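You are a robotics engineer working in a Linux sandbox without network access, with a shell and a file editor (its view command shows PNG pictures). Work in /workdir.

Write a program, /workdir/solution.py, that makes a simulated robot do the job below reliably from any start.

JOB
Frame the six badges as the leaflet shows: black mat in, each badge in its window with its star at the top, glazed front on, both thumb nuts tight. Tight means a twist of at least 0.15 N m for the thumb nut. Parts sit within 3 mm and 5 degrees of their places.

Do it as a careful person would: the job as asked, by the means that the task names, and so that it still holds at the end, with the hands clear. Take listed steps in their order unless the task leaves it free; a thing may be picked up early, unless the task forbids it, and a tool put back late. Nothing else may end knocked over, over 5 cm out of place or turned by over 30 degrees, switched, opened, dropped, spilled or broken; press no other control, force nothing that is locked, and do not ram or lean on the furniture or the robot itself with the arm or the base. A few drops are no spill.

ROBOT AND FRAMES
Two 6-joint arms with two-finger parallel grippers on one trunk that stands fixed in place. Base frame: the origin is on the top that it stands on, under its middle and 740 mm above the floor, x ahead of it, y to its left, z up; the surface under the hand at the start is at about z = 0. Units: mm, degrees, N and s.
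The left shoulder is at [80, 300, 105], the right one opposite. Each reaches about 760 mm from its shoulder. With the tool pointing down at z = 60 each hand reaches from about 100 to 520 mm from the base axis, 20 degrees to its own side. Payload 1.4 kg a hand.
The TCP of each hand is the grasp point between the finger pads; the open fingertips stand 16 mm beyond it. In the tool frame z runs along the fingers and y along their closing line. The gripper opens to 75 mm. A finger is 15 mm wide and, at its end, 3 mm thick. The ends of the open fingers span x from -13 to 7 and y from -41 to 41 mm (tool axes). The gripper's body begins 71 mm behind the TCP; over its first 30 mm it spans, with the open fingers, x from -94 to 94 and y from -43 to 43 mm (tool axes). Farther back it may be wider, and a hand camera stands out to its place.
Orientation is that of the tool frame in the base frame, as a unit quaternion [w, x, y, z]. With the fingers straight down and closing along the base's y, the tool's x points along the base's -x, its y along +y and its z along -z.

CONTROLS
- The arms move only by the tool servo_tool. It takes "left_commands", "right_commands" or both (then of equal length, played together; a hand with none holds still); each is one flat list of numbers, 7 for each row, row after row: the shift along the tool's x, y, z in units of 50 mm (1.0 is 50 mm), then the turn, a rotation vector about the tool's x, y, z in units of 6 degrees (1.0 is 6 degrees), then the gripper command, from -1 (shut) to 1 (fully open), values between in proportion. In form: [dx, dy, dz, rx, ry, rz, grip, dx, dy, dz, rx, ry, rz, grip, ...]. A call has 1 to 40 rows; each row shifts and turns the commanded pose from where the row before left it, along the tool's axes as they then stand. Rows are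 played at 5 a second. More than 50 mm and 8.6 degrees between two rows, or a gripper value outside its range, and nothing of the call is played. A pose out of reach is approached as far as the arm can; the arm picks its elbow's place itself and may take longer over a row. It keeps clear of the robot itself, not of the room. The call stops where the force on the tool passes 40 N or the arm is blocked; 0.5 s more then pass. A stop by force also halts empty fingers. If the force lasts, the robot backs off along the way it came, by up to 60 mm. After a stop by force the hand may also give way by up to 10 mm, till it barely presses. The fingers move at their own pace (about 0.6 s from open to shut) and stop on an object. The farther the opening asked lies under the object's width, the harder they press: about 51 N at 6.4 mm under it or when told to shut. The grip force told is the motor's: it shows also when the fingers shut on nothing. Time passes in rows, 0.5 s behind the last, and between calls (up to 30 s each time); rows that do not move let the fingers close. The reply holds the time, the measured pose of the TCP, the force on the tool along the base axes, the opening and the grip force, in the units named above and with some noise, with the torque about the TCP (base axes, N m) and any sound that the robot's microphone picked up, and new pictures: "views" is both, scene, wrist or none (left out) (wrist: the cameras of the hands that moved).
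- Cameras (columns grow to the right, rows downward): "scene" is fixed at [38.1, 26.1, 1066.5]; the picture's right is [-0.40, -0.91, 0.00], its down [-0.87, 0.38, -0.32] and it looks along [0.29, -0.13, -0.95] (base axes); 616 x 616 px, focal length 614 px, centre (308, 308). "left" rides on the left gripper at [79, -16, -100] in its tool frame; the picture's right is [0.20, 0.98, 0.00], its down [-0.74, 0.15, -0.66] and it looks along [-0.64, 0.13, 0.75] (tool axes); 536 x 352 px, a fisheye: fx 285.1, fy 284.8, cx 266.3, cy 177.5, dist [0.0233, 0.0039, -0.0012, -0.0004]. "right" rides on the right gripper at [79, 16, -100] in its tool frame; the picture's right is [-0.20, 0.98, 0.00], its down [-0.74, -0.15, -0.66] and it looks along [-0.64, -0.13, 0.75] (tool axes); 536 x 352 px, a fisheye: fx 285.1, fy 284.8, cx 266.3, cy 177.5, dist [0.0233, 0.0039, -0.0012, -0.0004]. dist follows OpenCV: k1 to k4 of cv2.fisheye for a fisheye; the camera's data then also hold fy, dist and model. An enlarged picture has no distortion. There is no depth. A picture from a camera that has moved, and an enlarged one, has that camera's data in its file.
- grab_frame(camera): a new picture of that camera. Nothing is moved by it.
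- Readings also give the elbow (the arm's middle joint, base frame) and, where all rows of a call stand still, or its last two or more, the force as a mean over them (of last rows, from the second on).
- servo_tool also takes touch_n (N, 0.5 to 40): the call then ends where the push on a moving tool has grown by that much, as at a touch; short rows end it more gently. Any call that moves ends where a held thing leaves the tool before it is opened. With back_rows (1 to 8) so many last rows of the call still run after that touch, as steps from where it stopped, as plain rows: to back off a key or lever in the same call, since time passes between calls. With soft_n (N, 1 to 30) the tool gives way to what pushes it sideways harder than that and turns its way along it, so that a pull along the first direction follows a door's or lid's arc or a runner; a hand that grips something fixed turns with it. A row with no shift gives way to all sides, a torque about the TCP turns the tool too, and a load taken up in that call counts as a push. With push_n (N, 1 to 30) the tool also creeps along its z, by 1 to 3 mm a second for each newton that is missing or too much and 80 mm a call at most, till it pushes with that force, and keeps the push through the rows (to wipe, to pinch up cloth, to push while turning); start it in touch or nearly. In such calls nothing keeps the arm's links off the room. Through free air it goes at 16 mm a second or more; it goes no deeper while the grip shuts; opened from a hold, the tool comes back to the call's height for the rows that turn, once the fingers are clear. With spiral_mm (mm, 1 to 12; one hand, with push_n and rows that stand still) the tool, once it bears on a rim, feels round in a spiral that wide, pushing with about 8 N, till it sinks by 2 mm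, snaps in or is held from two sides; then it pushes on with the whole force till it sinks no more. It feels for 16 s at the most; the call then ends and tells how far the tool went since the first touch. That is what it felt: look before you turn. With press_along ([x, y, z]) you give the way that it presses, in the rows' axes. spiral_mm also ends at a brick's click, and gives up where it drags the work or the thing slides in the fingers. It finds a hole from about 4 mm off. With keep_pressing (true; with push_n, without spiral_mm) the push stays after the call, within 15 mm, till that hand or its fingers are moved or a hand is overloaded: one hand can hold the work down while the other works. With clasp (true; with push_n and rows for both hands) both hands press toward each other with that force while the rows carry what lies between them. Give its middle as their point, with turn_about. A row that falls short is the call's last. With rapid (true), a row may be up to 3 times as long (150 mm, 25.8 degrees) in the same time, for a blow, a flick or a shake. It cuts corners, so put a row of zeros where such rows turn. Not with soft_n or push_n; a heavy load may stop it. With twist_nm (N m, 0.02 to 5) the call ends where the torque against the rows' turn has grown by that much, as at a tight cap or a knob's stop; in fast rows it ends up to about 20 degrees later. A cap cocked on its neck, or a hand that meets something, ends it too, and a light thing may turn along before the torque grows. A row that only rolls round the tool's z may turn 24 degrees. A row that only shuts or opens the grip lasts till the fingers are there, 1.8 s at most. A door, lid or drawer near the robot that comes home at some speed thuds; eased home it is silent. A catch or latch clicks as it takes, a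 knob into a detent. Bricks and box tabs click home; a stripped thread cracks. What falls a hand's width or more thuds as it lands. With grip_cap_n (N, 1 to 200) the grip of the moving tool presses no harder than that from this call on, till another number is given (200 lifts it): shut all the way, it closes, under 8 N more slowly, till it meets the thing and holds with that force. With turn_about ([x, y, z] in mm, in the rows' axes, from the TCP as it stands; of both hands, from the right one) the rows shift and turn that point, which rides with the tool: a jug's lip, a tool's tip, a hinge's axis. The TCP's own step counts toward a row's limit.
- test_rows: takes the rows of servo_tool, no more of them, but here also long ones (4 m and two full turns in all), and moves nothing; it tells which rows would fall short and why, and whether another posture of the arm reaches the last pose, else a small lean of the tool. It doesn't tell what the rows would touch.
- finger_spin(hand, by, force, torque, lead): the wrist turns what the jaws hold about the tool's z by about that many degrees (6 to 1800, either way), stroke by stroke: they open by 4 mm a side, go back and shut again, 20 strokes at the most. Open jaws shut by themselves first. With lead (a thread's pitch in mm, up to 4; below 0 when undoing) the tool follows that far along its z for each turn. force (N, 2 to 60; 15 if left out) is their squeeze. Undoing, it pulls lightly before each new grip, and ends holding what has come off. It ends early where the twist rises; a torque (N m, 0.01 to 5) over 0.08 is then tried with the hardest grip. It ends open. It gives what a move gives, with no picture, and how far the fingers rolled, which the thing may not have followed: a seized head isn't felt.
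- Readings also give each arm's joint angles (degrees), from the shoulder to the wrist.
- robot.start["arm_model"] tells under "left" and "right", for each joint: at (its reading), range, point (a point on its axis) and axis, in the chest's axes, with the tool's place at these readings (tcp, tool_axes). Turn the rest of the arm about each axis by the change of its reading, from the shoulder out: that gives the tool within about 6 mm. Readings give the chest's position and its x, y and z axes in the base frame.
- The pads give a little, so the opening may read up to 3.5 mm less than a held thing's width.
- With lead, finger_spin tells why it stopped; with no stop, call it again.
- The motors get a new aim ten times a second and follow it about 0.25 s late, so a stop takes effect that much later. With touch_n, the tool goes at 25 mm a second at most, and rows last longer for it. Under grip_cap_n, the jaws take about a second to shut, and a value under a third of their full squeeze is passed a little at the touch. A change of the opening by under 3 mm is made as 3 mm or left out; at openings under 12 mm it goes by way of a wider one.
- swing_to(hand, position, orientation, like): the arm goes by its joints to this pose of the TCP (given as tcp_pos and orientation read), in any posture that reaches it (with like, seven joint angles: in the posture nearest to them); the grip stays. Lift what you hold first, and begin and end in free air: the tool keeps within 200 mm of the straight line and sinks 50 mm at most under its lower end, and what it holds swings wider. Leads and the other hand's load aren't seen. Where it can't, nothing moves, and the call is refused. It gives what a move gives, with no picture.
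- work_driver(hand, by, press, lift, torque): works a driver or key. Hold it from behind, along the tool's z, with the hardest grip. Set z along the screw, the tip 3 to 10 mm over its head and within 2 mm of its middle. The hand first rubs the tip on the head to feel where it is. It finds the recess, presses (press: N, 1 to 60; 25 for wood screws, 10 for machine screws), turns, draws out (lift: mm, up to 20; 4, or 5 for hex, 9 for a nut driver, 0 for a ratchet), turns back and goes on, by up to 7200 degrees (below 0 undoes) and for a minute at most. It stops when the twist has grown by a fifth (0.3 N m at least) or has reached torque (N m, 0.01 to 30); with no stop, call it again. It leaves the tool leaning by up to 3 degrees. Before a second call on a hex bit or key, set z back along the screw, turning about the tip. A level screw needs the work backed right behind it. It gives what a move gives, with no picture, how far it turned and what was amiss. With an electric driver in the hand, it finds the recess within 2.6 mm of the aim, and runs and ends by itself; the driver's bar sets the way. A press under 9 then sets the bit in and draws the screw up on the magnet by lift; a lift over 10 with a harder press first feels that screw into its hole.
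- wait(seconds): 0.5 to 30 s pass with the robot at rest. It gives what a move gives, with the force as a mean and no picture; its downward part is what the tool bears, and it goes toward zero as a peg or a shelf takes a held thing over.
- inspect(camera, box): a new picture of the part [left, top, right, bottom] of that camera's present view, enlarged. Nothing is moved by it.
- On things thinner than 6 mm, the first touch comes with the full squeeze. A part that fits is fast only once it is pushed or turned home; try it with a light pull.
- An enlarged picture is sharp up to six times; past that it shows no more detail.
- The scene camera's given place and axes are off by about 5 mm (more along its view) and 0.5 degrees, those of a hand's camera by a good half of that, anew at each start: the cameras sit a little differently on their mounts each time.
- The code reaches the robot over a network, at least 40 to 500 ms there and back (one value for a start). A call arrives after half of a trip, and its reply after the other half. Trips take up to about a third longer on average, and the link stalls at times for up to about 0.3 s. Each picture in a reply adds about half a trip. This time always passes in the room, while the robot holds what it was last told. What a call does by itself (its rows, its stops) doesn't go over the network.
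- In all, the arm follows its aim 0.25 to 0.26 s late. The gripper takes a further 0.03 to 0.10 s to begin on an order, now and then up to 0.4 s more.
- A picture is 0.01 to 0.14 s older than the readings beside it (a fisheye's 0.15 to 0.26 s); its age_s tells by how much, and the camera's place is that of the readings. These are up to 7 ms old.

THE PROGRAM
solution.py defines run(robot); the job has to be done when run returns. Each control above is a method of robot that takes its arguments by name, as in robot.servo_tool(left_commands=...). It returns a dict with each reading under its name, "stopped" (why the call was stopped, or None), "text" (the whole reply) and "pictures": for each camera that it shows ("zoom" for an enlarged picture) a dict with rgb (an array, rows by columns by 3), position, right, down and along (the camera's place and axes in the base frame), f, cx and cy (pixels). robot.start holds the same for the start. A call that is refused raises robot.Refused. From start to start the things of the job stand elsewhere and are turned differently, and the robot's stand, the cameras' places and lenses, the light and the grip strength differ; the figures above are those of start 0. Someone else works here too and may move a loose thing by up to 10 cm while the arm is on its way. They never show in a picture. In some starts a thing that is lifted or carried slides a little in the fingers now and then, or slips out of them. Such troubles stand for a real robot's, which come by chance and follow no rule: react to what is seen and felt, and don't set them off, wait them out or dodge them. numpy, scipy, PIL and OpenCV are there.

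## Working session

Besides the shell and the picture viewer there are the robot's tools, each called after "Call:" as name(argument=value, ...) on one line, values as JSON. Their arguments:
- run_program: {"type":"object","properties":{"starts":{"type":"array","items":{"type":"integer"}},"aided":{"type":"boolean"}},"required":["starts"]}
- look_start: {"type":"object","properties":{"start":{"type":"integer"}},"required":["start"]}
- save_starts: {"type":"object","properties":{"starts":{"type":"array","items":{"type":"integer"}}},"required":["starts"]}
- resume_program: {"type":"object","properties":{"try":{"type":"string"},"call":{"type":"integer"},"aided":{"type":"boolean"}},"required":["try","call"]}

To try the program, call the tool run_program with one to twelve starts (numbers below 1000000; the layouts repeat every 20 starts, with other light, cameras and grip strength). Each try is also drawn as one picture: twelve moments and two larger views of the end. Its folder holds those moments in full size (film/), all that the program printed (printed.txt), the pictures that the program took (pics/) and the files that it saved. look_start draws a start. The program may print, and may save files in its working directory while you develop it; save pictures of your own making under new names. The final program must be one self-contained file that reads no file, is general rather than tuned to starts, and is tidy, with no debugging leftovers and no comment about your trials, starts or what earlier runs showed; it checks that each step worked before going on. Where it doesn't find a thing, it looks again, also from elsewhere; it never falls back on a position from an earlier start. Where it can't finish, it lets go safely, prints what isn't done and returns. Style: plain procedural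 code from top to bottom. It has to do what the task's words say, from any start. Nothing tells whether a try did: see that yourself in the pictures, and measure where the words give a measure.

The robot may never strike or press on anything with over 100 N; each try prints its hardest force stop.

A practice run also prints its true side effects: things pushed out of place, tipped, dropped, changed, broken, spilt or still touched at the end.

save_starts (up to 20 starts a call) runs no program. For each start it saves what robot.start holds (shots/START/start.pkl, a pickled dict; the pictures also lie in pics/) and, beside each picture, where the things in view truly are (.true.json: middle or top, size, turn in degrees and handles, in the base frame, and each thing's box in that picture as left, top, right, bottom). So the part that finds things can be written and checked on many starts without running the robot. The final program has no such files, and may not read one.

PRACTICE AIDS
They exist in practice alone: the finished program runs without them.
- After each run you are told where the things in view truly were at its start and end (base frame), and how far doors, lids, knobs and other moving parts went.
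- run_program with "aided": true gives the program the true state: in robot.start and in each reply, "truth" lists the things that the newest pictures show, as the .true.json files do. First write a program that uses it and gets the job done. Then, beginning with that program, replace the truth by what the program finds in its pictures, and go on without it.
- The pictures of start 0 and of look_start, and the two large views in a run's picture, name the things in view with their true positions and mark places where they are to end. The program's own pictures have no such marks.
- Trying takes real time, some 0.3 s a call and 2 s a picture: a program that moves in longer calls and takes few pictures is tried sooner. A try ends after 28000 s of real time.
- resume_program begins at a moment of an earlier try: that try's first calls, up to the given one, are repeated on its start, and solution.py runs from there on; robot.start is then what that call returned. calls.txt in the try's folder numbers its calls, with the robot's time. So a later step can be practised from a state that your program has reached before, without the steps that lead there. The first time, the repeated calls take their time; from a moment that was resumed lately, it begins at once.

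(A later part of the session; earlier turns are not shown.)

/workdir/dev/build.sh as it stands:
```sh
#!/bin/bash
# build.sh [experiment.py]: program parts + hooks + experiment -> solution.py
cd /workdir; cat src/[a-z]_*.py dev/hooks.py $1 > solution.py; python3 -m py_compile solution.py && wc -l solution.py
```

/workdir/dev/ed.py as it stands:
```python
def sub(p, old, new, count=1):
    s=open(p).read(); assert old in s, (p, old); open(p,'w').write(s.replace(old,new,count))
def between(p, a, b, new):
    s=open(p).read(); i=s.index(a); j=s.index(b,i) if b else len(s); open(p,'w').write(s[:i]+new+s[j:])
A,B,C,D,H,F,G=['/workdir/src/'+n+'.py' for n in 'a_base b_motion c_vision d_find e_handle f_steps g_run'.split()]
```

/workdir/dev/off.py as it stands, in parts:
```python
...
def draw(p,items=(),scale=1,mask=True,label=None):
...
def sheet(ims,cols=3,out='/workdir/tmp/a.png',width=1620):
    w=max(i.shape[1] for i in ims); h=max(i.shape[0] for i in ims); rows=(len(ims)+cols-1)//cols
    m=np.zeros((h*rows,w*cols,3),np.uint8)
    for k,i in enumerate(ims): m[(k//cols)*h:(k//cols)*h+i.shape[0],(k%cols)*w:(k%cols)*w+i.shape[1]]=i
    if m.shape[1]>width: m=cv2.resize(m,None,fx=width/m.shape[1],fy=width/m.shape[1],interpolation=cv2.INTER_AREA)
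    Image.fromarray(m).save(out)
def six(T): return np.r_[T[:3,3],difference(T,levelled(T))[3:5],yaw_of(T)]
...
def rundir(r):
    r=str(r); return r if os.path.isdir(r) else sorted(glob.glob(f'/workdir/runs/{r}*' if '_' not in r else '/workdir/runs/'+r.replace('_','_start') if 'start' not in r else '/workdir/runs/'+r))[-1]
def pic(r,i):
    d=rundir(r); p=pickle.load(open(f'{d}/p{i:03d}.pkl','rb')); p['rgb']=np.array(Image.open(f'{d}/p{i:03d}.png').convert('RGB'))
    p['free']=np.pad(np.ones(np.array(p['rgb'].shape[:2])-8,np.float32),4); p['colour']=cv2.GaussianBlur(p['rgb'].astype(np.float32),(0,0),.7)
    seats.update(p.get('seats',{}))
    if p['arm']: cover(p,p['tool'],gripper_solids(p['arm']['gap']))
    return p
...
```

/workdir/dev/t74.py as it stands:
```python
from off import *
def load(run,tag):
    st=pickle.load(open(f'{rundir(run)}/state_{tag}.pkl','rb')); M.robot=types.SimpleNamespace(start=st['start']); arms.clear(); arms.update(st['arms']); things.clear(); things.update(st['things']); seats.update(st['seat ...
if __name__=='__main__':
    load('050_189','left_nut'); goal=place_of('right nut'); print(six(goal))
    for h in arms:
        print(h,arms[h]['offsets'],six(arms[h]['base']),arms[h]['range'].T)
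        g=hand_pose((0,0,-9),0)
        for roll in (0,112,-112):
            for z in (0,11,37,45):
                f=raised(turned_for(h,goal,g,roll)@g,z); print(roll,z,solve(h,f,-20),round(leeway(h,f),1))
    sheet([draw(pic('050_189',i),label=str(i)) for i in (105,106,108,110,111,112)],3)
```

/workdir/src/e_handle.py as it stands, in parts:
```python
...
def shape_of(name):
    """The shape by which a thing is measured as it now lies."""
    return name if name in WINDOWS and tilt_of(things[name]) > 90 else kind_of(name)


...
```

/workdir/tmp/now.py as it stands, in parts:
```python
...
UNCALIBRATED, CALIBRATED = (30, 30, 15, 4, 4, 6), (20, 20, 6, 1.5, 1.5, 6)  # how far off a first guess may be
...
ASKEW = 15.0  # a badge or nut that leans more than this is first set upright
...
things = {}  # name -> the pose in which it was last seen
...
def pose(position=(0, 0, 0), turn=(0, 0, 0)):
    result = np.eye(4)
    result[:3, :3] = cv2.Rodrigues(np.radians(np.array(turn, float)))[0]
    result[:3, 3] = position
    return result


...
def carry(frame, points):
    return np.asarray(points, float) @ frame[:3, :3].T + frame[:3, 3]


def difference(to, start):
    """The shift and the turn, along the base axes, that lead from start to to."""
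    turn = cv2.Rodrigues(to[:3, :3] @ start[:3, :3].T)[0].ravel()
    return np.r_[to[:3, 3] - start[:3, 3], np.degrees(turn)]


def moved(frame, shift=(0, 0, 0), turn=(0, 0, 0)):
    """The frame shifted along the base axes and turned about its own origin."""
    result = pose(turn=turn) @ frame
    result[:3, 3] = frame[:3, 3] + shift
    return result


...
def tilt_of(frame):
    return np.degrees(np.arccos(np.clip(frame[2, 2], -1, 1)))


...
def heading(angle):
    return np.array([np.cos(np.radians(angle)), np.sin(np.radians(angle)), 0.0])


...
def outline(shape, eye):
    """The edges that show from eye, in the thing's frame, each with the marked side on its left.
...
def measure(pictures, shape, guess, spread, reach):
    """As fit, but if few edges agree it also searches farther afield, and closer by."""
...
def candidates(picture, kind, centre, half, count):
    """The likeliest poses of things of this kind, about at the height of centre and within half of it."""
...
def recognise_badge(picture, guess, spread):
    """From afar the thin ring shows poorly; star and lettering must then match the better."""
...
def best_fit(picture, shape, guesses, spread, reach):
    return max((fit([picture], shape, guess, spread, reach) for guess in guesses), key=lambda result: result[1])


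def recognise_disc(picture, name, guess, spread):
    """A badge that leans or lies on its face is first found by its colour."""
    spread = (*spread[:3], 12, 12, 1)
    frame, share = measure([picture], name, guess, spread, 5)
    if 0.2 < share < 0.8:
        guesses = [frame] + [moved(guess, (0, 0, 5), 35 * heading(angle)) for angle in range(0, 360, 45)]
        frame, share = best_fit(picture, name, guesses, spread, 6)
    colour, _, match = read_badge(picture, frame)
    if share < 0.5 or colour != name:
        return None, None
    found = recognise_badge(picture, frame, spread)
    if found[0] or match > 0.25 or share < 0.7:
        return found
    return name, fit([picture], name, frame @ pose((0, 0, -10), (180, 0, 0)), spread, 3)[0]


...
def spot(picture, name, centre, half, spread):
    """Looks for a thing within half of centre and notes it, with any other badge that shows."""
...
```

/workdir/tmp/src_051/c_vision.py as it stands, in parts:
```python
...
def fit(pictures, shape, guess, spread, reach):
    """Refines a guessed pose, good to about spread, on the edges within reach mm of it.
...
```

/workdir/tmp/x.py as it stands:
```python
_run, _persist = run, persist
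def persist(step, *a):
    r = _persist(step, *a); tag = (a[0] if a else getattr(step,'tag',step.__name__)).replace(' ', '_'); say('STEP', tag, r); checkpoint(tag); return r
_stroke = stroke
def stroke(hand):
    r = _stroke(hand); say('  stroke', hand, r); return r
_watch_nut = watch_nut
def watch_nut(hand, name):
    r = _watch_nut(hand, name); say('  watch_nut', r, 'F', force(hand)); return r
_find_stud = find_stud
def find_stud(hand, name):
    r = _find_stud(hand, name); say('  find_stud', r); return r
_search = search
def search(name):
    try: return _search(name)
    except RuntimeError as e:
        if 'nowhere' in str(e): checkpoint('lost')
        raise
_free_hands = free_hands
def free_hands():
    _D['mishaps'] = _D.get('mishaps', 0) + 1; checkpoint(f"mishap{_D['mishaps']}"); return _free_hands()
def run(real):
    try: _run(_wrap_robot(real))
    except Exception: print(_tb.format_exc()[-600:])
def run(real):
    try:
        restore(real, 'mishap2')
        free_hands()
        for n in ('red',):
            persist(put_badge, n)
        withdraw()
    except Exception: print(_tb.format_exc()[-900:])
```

View /workdir/tmp/a.png

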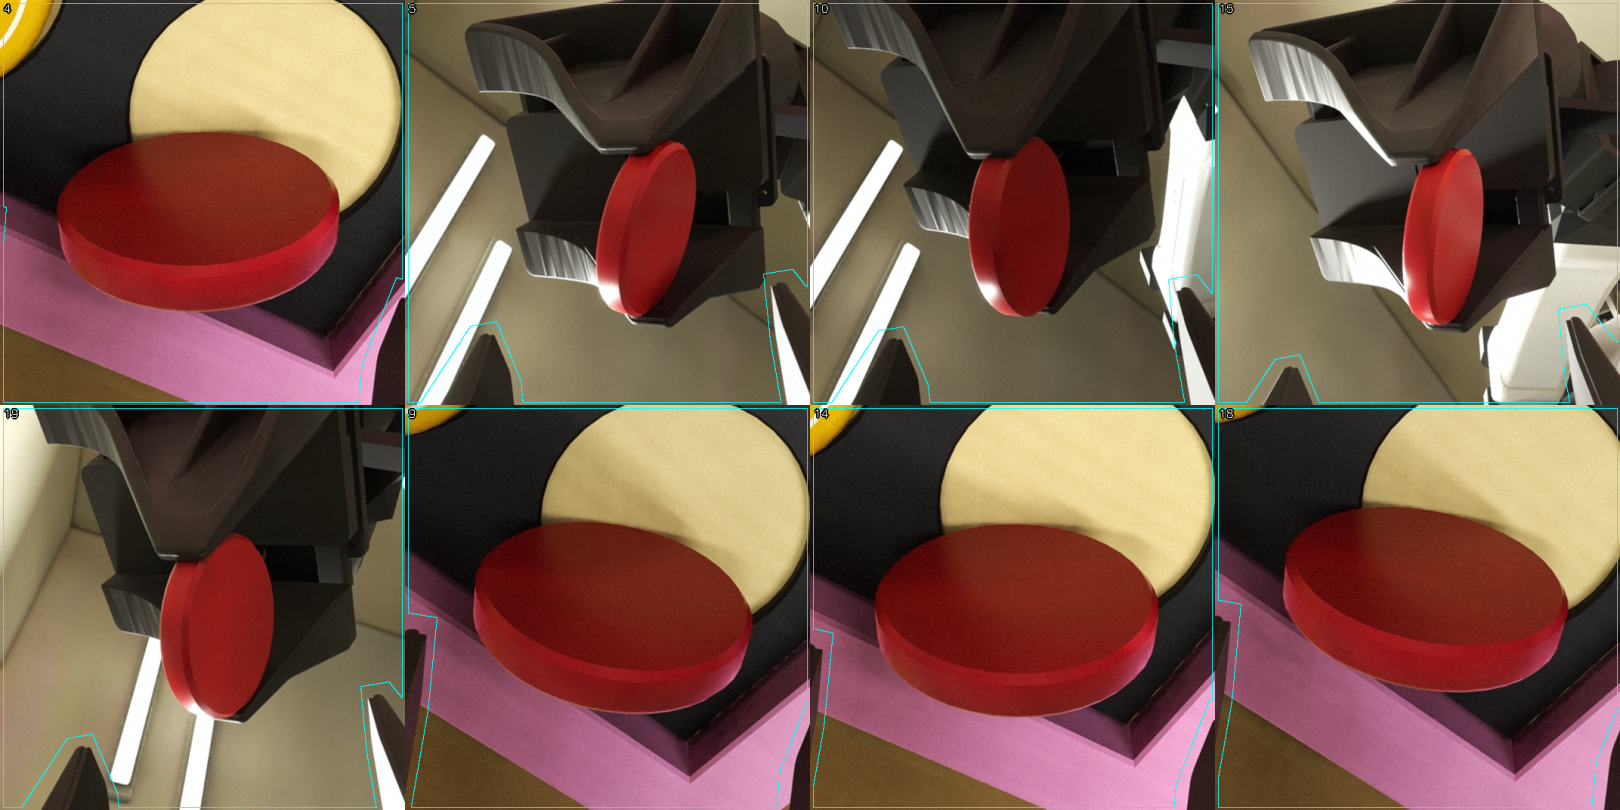

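```bash
cd /workdir; cat > dev/t85.py <<'E'
from t74 import *
load('052_213','mishap1')
ims=[]
for i in (1,2,3,4,9,13,14):
    p=pic('052_213',i); c=np.array([332,114,36.])
    R=[]
    for tilt in (0,35,70,90):
        for a in range(0,360,45) if tilt else (0,):
            g=pose(c,tilt*heading(a))@pose((0,0,5))
            f,s=fit([p],'red',g,(8,8,6,15,15,1),6)
            R.append((s,f))
    R.sort(key=lambda r:-r[0]); shown=[]
    for s,f in R:
        if all(abs(f[:3,2]@g[:3,2])<0.97 for g in shown) and len(shown)<2:
            shown.append(f); print(i,round(s,2),carry(f,(0,0,-5)),f[:3,2],round(tilt_of(f)),'eye',(lambda v:v/np.linalg.norm(v))(p['pose'][:3,3]-c))
    ims.append(draw(p,[('red',shown[0],(0,255,0)),('red',shown[1],(0,0,255))],label=str(i)))
sheet(ims,4)
E
cd dev; time python3 t85.py; grep -n "def silhouette" -A16 ../src/c_vision.py
```

```text
1 0.93 [331.37 113.04  32.2 ] [0.57 0.6  0.57] 55 eye [-0.44  0.11  0.89]
1 0.34 [330.66 113.37  33.29] [-0.74 -0.66  0.09] 85 eye [-0.44  0.11  0.89]
2 0.71 [332.51 115.03  36.66] [0.62 0.21 0.75] 41 eye [-0.26 -0.38  0.89]
2 0.32 [329.93 113.46  37.91] [-0.75 -0.66  0.04] 88 eye [-0.26 -0.38  0.89]
3 0.78 [329.37 113.56  36.02] [0.48 0.31 0.82] 35 eye [-0.41 -0.24  0.88]
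3 0.35 [329.07 113.41  35.53] [0.76 0.65 0.02] 89 eye [-0.41 -0.24  0.88]
4 0.83 [332.27 114.13  33.62] [0.37 0.26 0.89] 27 eye [-0.46 -0.26  0.85]
4 0.3 [329.51 112.4   35.33] [ 0.71  0.7  -0.01] 91 eye [-0.46 -0.26  0.85]
9 0.86 [330.96 115.87  33.65] [0.36 0.15 0.92] 23 eye [-0.44 -0.35  0.83]
9 0.3 [329.84 115.02  34.53] [0.74 0.67 0.04] 88 eye [-0.44 -0.35  0.83]
13 0.77 [331.97 115.3   34.62] [0.41 0.24 0.88] 29 eye [-0.43 -0.27  0.86]
13 0.3 [331.12 114.68  34.75] [0.76 0.65 0.01] 89 eye [-0.43 -0.27  0.86]
14 0.9 [332.98 115.88  33.6 ] [0.3  0.17 0.94] 20 eye [-0.49 -0.3   0.82]
14 0.33 [329.81 113.84  35.43] [-0.71 -0.7   0.01] 90 eye [-0.49 -0.3   0.82]
128:def silhouette(radius, top, bottom, eye):
129-    """The outer edge of an upright cylinder."""
130-    rim, foot, side = arc(radius, top), arc(radius, bottom), facing(arc(radius, top), eye)
131-    flank = radius * heading(np.degrees(np.arctan2(eye[1], eye[0])) + 90)
132-    count = int((top - bottom) * 0.6 * side.max())
133-    return np.vstack([rim[side < 0] if eye[2] > top else reverse(rim[side > 0]),
134-                      foot[side > 0.1] if eye[2] > bottom else reverse(foot[side < 0]),
135-                      stretch(flank + (0, 0, bottom), flank + (0, 0, top), max(count, 0)),
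136-                      stretch((0, 0, top) - flank, (0, 0, bottom) - flank, max(count, 0))])
137-
138-
139-def beside(edge, radius, top, bottom, eye):
140-    """The points of an edge that show neither before nor behind an upright cylinder."""
141-    sight = eye - edge[:, :3]
142-    ends = np.sort((np.array([top, bottom]) - edge[:, 2:3]) / (sight[:, 2:] + 1e-9))
143-    share = np.clip(-(edge[:, :2] * sight[:, :2]).sum(1) / (sight[:, :2] ** 2).sum(1), *ends.T)
144-    return edge[np.linalg.norm(edge[:, :2] + share[:, None] * sight[:, :2], axis=1) > radius + 0.3]
real	0m3.871s
user	0m3.883s
sys	0m0.164s
```

View /workdir/tmp/a.png

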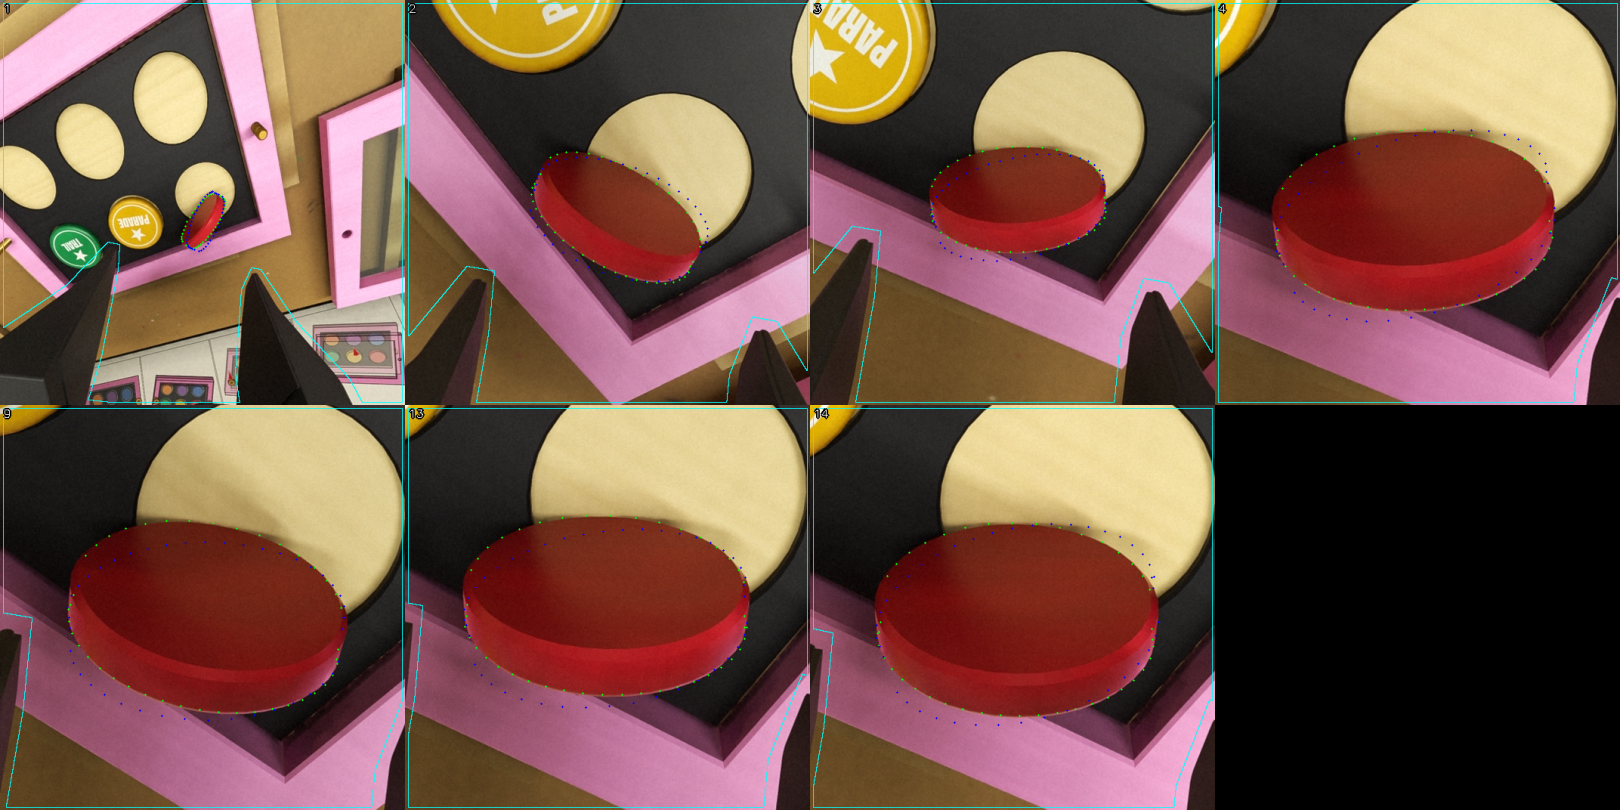

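```bash
cd /workdir/dev; sed -i 's/(8,8,6,15,15,1)/(8,8,6,15,15,15)/' t85.py; python3 t85.py
```

```text
1 1.0 [329.66 111.93  32.64] [ 0.85  0.52 -0.03] 92 eye [-0.44  0.11  0.89]
1 0.91 [331.22 113.12  32.53] [0.57 0.59 0.57] 55 eye [-0.44  0.11  0.89]
2 0.87 [330.72 114.32  34.91] [ 0.84  0.54 -0.02] 91 eye [-0.26 -0.38  0.89]
2 0.76 [332.42 114.96  36.92] [0.62 0.21 0.75] 41 eye [-0.26 -0.38  0.89]
3 0.91 [327.72 112.44  34.57] [ 0.85  0.53 -0.02] 91 eye [-0.41 -0.24  0.88]
3 0.8 [329.51 113.72  35.63] [0.48 0.3  0.83] 34 eye [-0.41 -0.24  0.88]
4 0.91 [329.42 112.39  33.97] [ 0.85  0.53 -0.01] 90 eye [-0.46 -0.26  0.85]
4 0.83 [332.23 114.11  33.69] [0.37 0.26 0.89] 27 eye [-0.46 -0.26  0.85]
9 0.88 [328.12 113.98  33.71] [-0.84 -0.54  0.  ] 90 eye [-0.44 -0.35  0.83]
9 0.81 [330.96 115.85  33.66] [0.36 0.15 0.92] 23 eye [-0.44 -0.35  0.83]
13 0.93 [329.81 113.96  33.5 ] [-0.85 -0.53  0.01] 89 eye [-0.43 -0.27  0.86]
13 0.79 [332.46 115.58  33.58] [0.41 0.24 0.88] 28 eye [-0.43 -0.27  0.86]
14 0.93 [332.88 115.81  33.77] [0.3  0.17 0.94] 20 eye [-0.49 -0.3   0.82]
14 0.91 [329.89 113.96  33.93] [-0.85 -0.53  0.  ] 90 eye [-0.49 -0.3   0.82]
```

View /workdir/tmp/a.png

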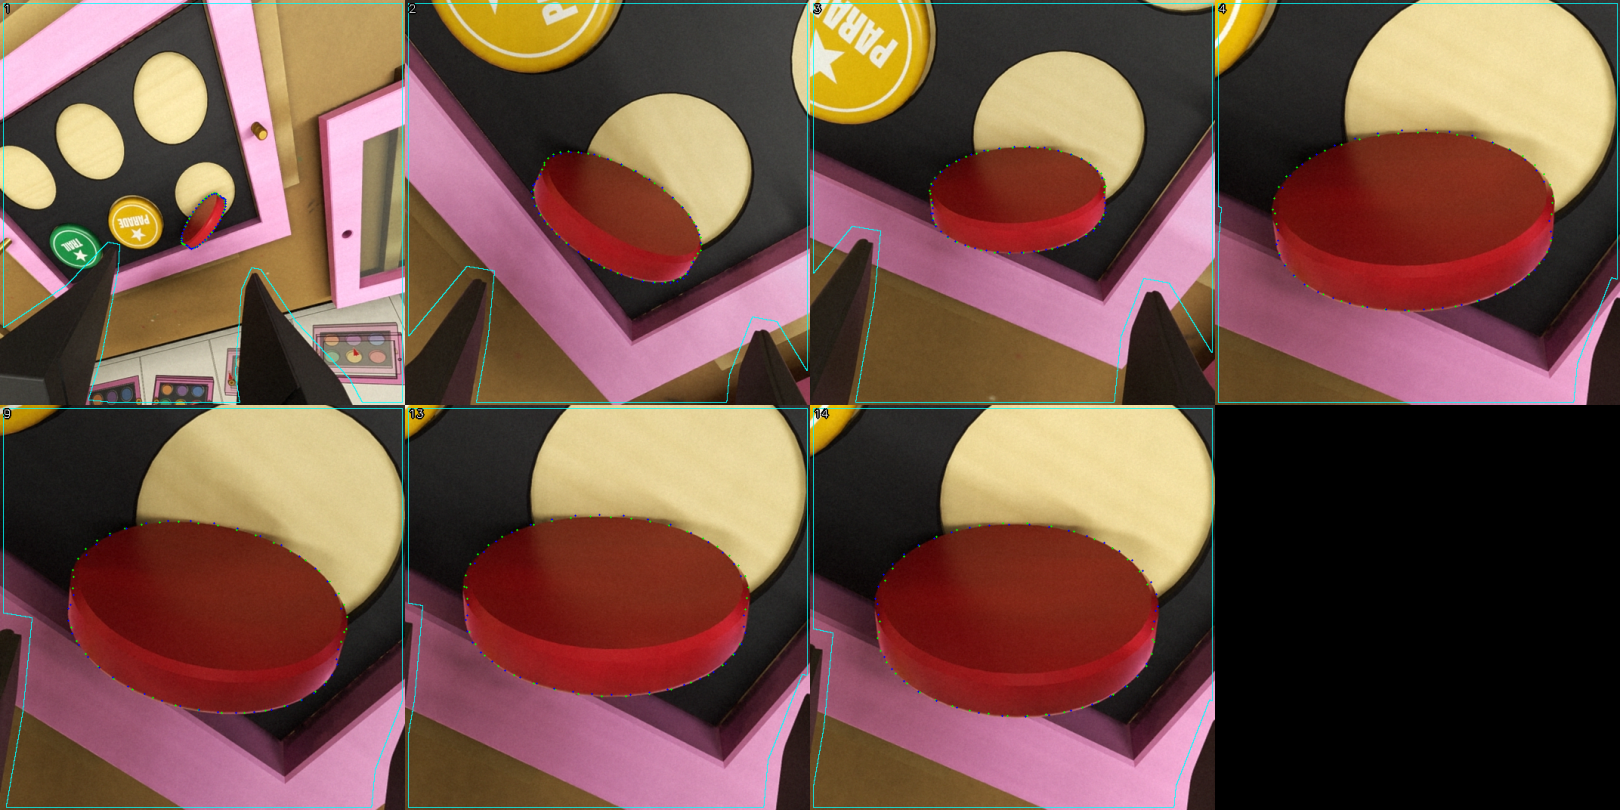

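```bash
cd /workdir; python3 - <<'E'
import sys; sys.path.insert(0,'dev')
from ed import *
sub(D,'''    """A badge that leans or lies on its face is first found by its colour."""
''','''    """A badge that leans, stands on edge or lies on its face is first found by its colour."""
''')
sub(D,'''        frame, share = best_fit(picture, name, guesses, spread, 6)
    colour, _, match''','''        frame, share = best_fit(picture, name, guesses, spread, 6)
    if tilt_of(frame) > ASKEW and not recognise_badge(picture, frame, spread)[0]:
        other, its_share = fit([picture], name, mirrored(picture, frame), (*spread[:3], 8, 8, 8), 3)
        if abs(tilt_of(other) - 90) < 4 and its_share > share - 0.05:
            frame, share = other, its_share
    colour, _, match''')
sub(D,'''def recognise_disc(''','''def mirrored(picture, frame):
    """The other pose in which a badge shows the same outline."""
    middle = frame @ pose((0, 0, -5))
    sight = difference(picture["pose"], middle)[:3]
    return moved(middle, turn=180 * sight / np.linalg.norm(sight)) @ pose((0, 0, 5))


def recognise_disc(''')
sub(H,'tilt_of(things[name]) > 90 else','tilt_of(things[name]) > 60 else')
E
cat > dev/t86.py <<'E'
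from t74 import *
import re
from multiprocessing import Pool
jobs=[]
for d in sorted(glob.glob('/workdir/runs/*/log.txt')):
    for l in open(d):
        m=re.search(r'spot (\d+) (red|green|blue|yellow|orange|purple) True \[([^\]]*)\]',l)
        if m:
            v=np.array(m.group(3).split(),float)
            if np.hypot(v[3],v[4])>15 and v[0]>60 and os.path.exists(d[:-7]+f'p{int(m.group(1)):03d}.pkl'): jobs.append((d[:-8],int(m.group(1)),m.group(2),v))
def go(j):
    d,i,n,v=j
    try: p=pic(d,i)
    except Exception as e: return None
    things.clear(); things['box']=p['things']['box']
    ok=spot(p,n,np.r_[v[:2],22],25,CALIBRATED)
    return (d[14:],i,n,round(np.hypot(v[3],v[4])),round(tilt_of(things[n])) if ok else None)
print(len(jobs))
with Pool(8) as P:
    R=[r for r in P.map(go,jobs) if r]
print(len(R))
for r in R:
    if r[4] is None or abs(r[3]-r[4])>12 or 60<r[4]<120: print(r)
E
cd dev; time python3 t86.py
```

```text
70
70
('034_start92', 63, 'blue', 151, 3)
('051_start213', 40, 'red', 130, 92)
('051_start213', 42, 'red', 152, None)
('051_start213', 46, 'red', 160, 91)
('051_start213', 47, 'red', 167, 91)
('051_start213', 48, 'red', 171, 90)
('052_start213', 1, 'red', 130, 92)
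('052_start213', 2, 'red', 153, None)
('052_start213', 7, 'red', 156, 91)
('052_start213', 12, 'red', 154, 91)
('052_start213', 13, 'red', 161, 91)
('052_start213', 14, 'red', 168, 90)
('052_start213', 17, 'red', 154, 91)
('052_start213', 21, 'red', 156, 91)
('052_start213', 22, 'red', 161, 91)
('052_start213', 25, 'red', 156, 91)
('052_start213', 27, 'red', 167, 90)
('052_start213', 30, 'red', 154, 91)
('052_start213', 31, 'red', 160, 91)
('052_start213', 32, 'red', 170, 90)
('052_start213', 33, 'red', 156, 91)
('052_start213', 34, 'red', 158, 91)
('052_start213', 35, 'red', 161, 91)
('052_start213', 38, 'red', 157, 91)
('052_start213', 40, 'red', 166, 90)
real	0m11.812s
user	0m21.088s
sys	0m1.828s
```

```bash
cd /workdir; cat > dev/t82.py <<'E'
from t74 import *
ims=[]
for r,i,n,c in (('034_92',63,'blue',None),('052_213',2,'red',(329,114,22)),('052_213',2,'red',(329,114,55))):
    p=pic(r,i); things.clear(); things['box']=p['things']['box']
    if c is None:
        import re
        l=[l for l in open(rundir(r)+'/log.txt') if f'spot {i} ' in l][0]; print(l); c=np.array(re.search(r'True \[([^\]]*)',l).group(1).split(),float)[:3]; c[2]=22
    for g in candidates(p,n,np.array(c,float),25,2):
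        f,s=measure([p],n,g,(20,20,6,12,12,1),5); print(six(g),six(f),s)
    ok=spot(p,n,np.array(c,float),25,CALIBRATED); print(ok,six(things[n]) if ok else '')
    ims.append(draw(p,[(n,things[n])] if ok else [],label=str(i)))
sheet(ims,3,width=1200)
E
cd dev; python3 t82.py
```

```text
[262  549s]   spot 63 blue True [384.57 -94.76   9.   151.35   2.68   1.62]

[373.57 -96.76  22.     0.     0.     0.  ] [381.41 -96.06  16.44  14.86  10.2    1.42] 0.7619047619047619
True [ 379.57  -97.29   20.17    2.53   -0.2  -165.75]
[336. 121.  22.   0.   0.   0.] [335.71 116.22  40.1  -11.41  39.42  -5.27] 0.7111111111111111
False 
[324.  104.5  55.    0.    0.    0. ] [316.6  104.43  65.98 -24.18  -0.69   0.43] 0.46511627906976744
False 
```

View /workdir/tmp/a.png

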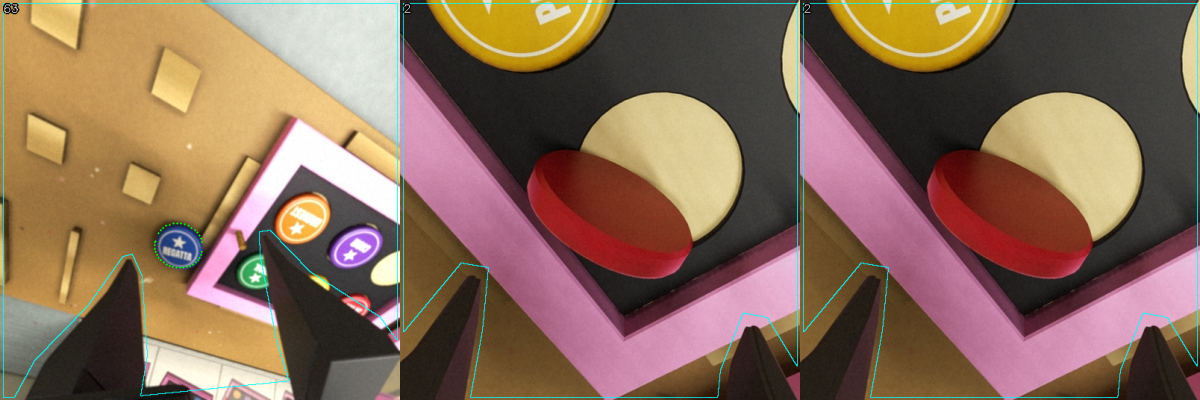

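```bash
cd /workdir; dev/build.sh tmp/x.py
```

```text
1777 solution.py
```

Call:
resume_program(try="051_start213", call=140)

```text
start 213: the program ran to its end; ended at 382 s after 33 calls; force stops 0; side effects: none; picture: runs/053_start213/film.png
truly, at the start (base frame, mm): window mat middle [409.0, -202.0, 21.0], turned -90.0 degrees; glazed front middle [389.0, 318.0, 27.0], turned -90.0 degrees; red souvenir badge middle [225.0, -202.0, 20.0], turned -55.0 degrees; yellow souvenir badge middle [295.0, -272.0, 20.0], turned -140.0 degrees; green souvenir badge middle [225.0, -132.0, 20.0], turned -70.0 degrees; blue souvenir badge middle [295.0, -132.0, 20.0], turned -115.0 degrees; purple souvenir badge middle [225.0, -272.0, 20.0], turned -30.0 degrees; orange souvenir badge middle [295.0, -202.0, 20.0], turned -130.0 degrees; thumb nut middle [242.0, 275.0, 16.0], turned -90.0 degrees; thumb nut middle [242.0, 355.0, 16.0], turned -90.0 degrees; badge frame work board middle [337.0, 60.0, 10.0], turned -90.0 degrees; shadow box middle [292.0, 60.0, 30.0], turned -90.0 degrees; badge frame leaflet middle [592.0, 60.0, 133.0], turned -90.0 degrees
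truly, at the end (base frame, mm): window mat middle [292.0, 59.0, 17.0], turned -90.0 degrees; glazed front middle [389.0, 318.0, 27.0], turned -90.0 degrees; red souvenir badge middle [323.0, 120.0, 19.0], turned -90.0 degrees; yellow souvenir badge middle [323.0, 59.0, 19.0], turned -91.0 degrees; green souvenir badge middle [322.0, -2.0, 19.0], turned -90.0 degrees; blue souvenir badge middle [295.0, -132.0, 20.0], turned -115.0 degrees; purple souvenir badge middle [225.0, -272.0, 20.0], turned -30.0 degrees; orange souvenir badge middle [295.0, -202.0, 20.0], turned -130.0 degrees; thumb nut middle [242.0, 275.0, 16.0], turned -90.0 degrees; thumb nut middle [242.0, 355.0, 16.0], turned -90.0 degrees; shadow box middle [292.0, 59.0, 30.0], turned -90.0 degrees; badge frame work board middle [337.0, 60.0, 10.0], turned -90.0 degrees; lanyard peg middle [130.0, 777.0, 32.0], turned -90.0 degrees; badge frame leaflet middle [592.0, 60.0, 133.0], turned -90.0 degrees; lanyard peg middle [80.0, 777.0, 32.0], turned -90.0 degrees
```

```bash
cd /workdir; cat dev/x8.py; for s in 189 201 202 204 206 207 208 209 210 211 212 213; do echo $s $(grep -c "left the tool" runs/051_start$s/printed.txt); done; grep -h "left the tool" -B0 runs/0{35,36,37,50,51}_start*/log.txt | grep XX | cut -c1-110 | awk '{print $4,$5}' | sort | uniq -c
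```

```text
# stress test: the whole flow with induced drops; nuts only started
def truth(*words):
    r = robot.grab_frame(camera='scene')
    t = r.get('truth', []); t = t.get('things', t) if isinstance(t, dict) else t
    for t in t:
        if any(w in t['name'] for w in words): say('TRUTH', t['name'], t['centre'], 'yaw', t['yaw'], 'tilt', t['tilt'])
for _n in ['hand_over', 'set_upright']:
    _BEFORE.append(_n); _trace(_n)
_rng = np.random.default_rng(int(_os.getcwd().split('start')[-1]))
_plan = {'mat': int(_rng.random() < .6), 'front': int(_rng.random() < .75), 'nut': 2}
for _n in _rng.choice(list(WINDOWS), 2, replace=False): _plan[_n] = 1
_carry_over = carry_over
def carry_over(hand, goal, height, within=2.0):
    name = arms[hand]['held']
    if not _plan.get(name) or height == 12 or _D.get('off'): return _carry_over(hand, goal, height, within)
    _plan[name] -= 1; share = _rng.uniform(.15, 1.35); tilt = 0
    if share > 1: _carry_over(hand, goal @ pose((*_rng.uniform(-7, 7, 2), 0), (0, 0, _rng.uniform(-5, 5))), height)
    else:
        start, end = tool(hand), raised(goal, height) @ inverse(arms[hand]['in hand'])
        mid = moved(start, difference(end, start)[:3] * share, (0, 0, share * wrapped(yaw_of(end) - yaw_of(start))))
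        mid = raised(mid, CLEAR_HEIGHT + underhang(hand, mid) - mid[2, 3])
        if kind_of(name) in ('badge', 'nut') and _rng.random() < .5:
            for tilt in (_rng.uniform(45, 80), 55, 45, 30, 0):
                trial = hand_pose(np.r_[mid[:2, 3], 75 + max(0, tilt - 50) * 1.8], bearing(hand, mid[:3, 3])[0], tilt)
                if solve(hand, trial, 6) is not None: mid = trial; break
        travel(hand, mid)
    set_gap(hand, arms[hand]['gap'] + 10); set_gap(hand, 0, 25)
    say('DROP', name, f'share {share:.2f} tilt {tilt:.0f} at', tool(hand)[:3, 3]); _D['dropped'] = name
    raise RuntimeError('induced drop')
_free_hands = free_hands
def free_hands():
    _D['mishaps'] = _D.get('mishaps', 0) + 1; checkpoint(f"mishap{_D['mishaps']}"); _free_hands()
    if 'dropped' in _D: truth(_D.pop('dropped'))
_search = search
def search(name):
    try: return _search(name)
    except RuntimeError as e:
        if 'nowhere' in str(e): checkpoint('lost'); raise KeyError(str(e))
        raise
_persist = persist
def persist(step, *a):
    r = _persist(step, *a); tag = (a[0] if a else getattr(step,'tag',step.__name__)).replace(' ', '_'); say('STEP', tag, r); checkpoint(tag); return r
def put_nut(name):
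    hand = nearest_hand(place_of(name)[:3, 3])
    if name == 'right nut' and 'second' not in _D: _D['second'] = 1; _plan['nut'] = 1
    if not look_at_stud(hand, name): start_nut(name)
    if not look_at_stud(hand, name): raise RuntimeError('not on its stud')
    return True
_run = run
def run(real):
    try: _run(_wrap_robot(real))
    except Exception: print(_tb.format_exc()[-600:])
189 0
201 0
202 0
204 0
206 0
207 0
208 0
209 0
210 1
211 0
212 0
213 2
      1 XX pick_up
      1 XX put_badge
      3 XX put_mat
      3 pick_up a
      3 put_badge a
      4 put_front a
      5 put_nut a
      3 set_down a
      2 start_nut a
```

```bash
cd /workdir; sed -i 's/checkpoint(.lost.); raise KeyError(str(e))/checkpoint("lost"); raise SystemExit(str(e))/; s/except Exception: print(_tb/except BaseException: print(_tb/' dev/x8.py; dev/build.sh dev/x8.py; cp -r src tmp/src_054
```

```text
1797 solution.py
```

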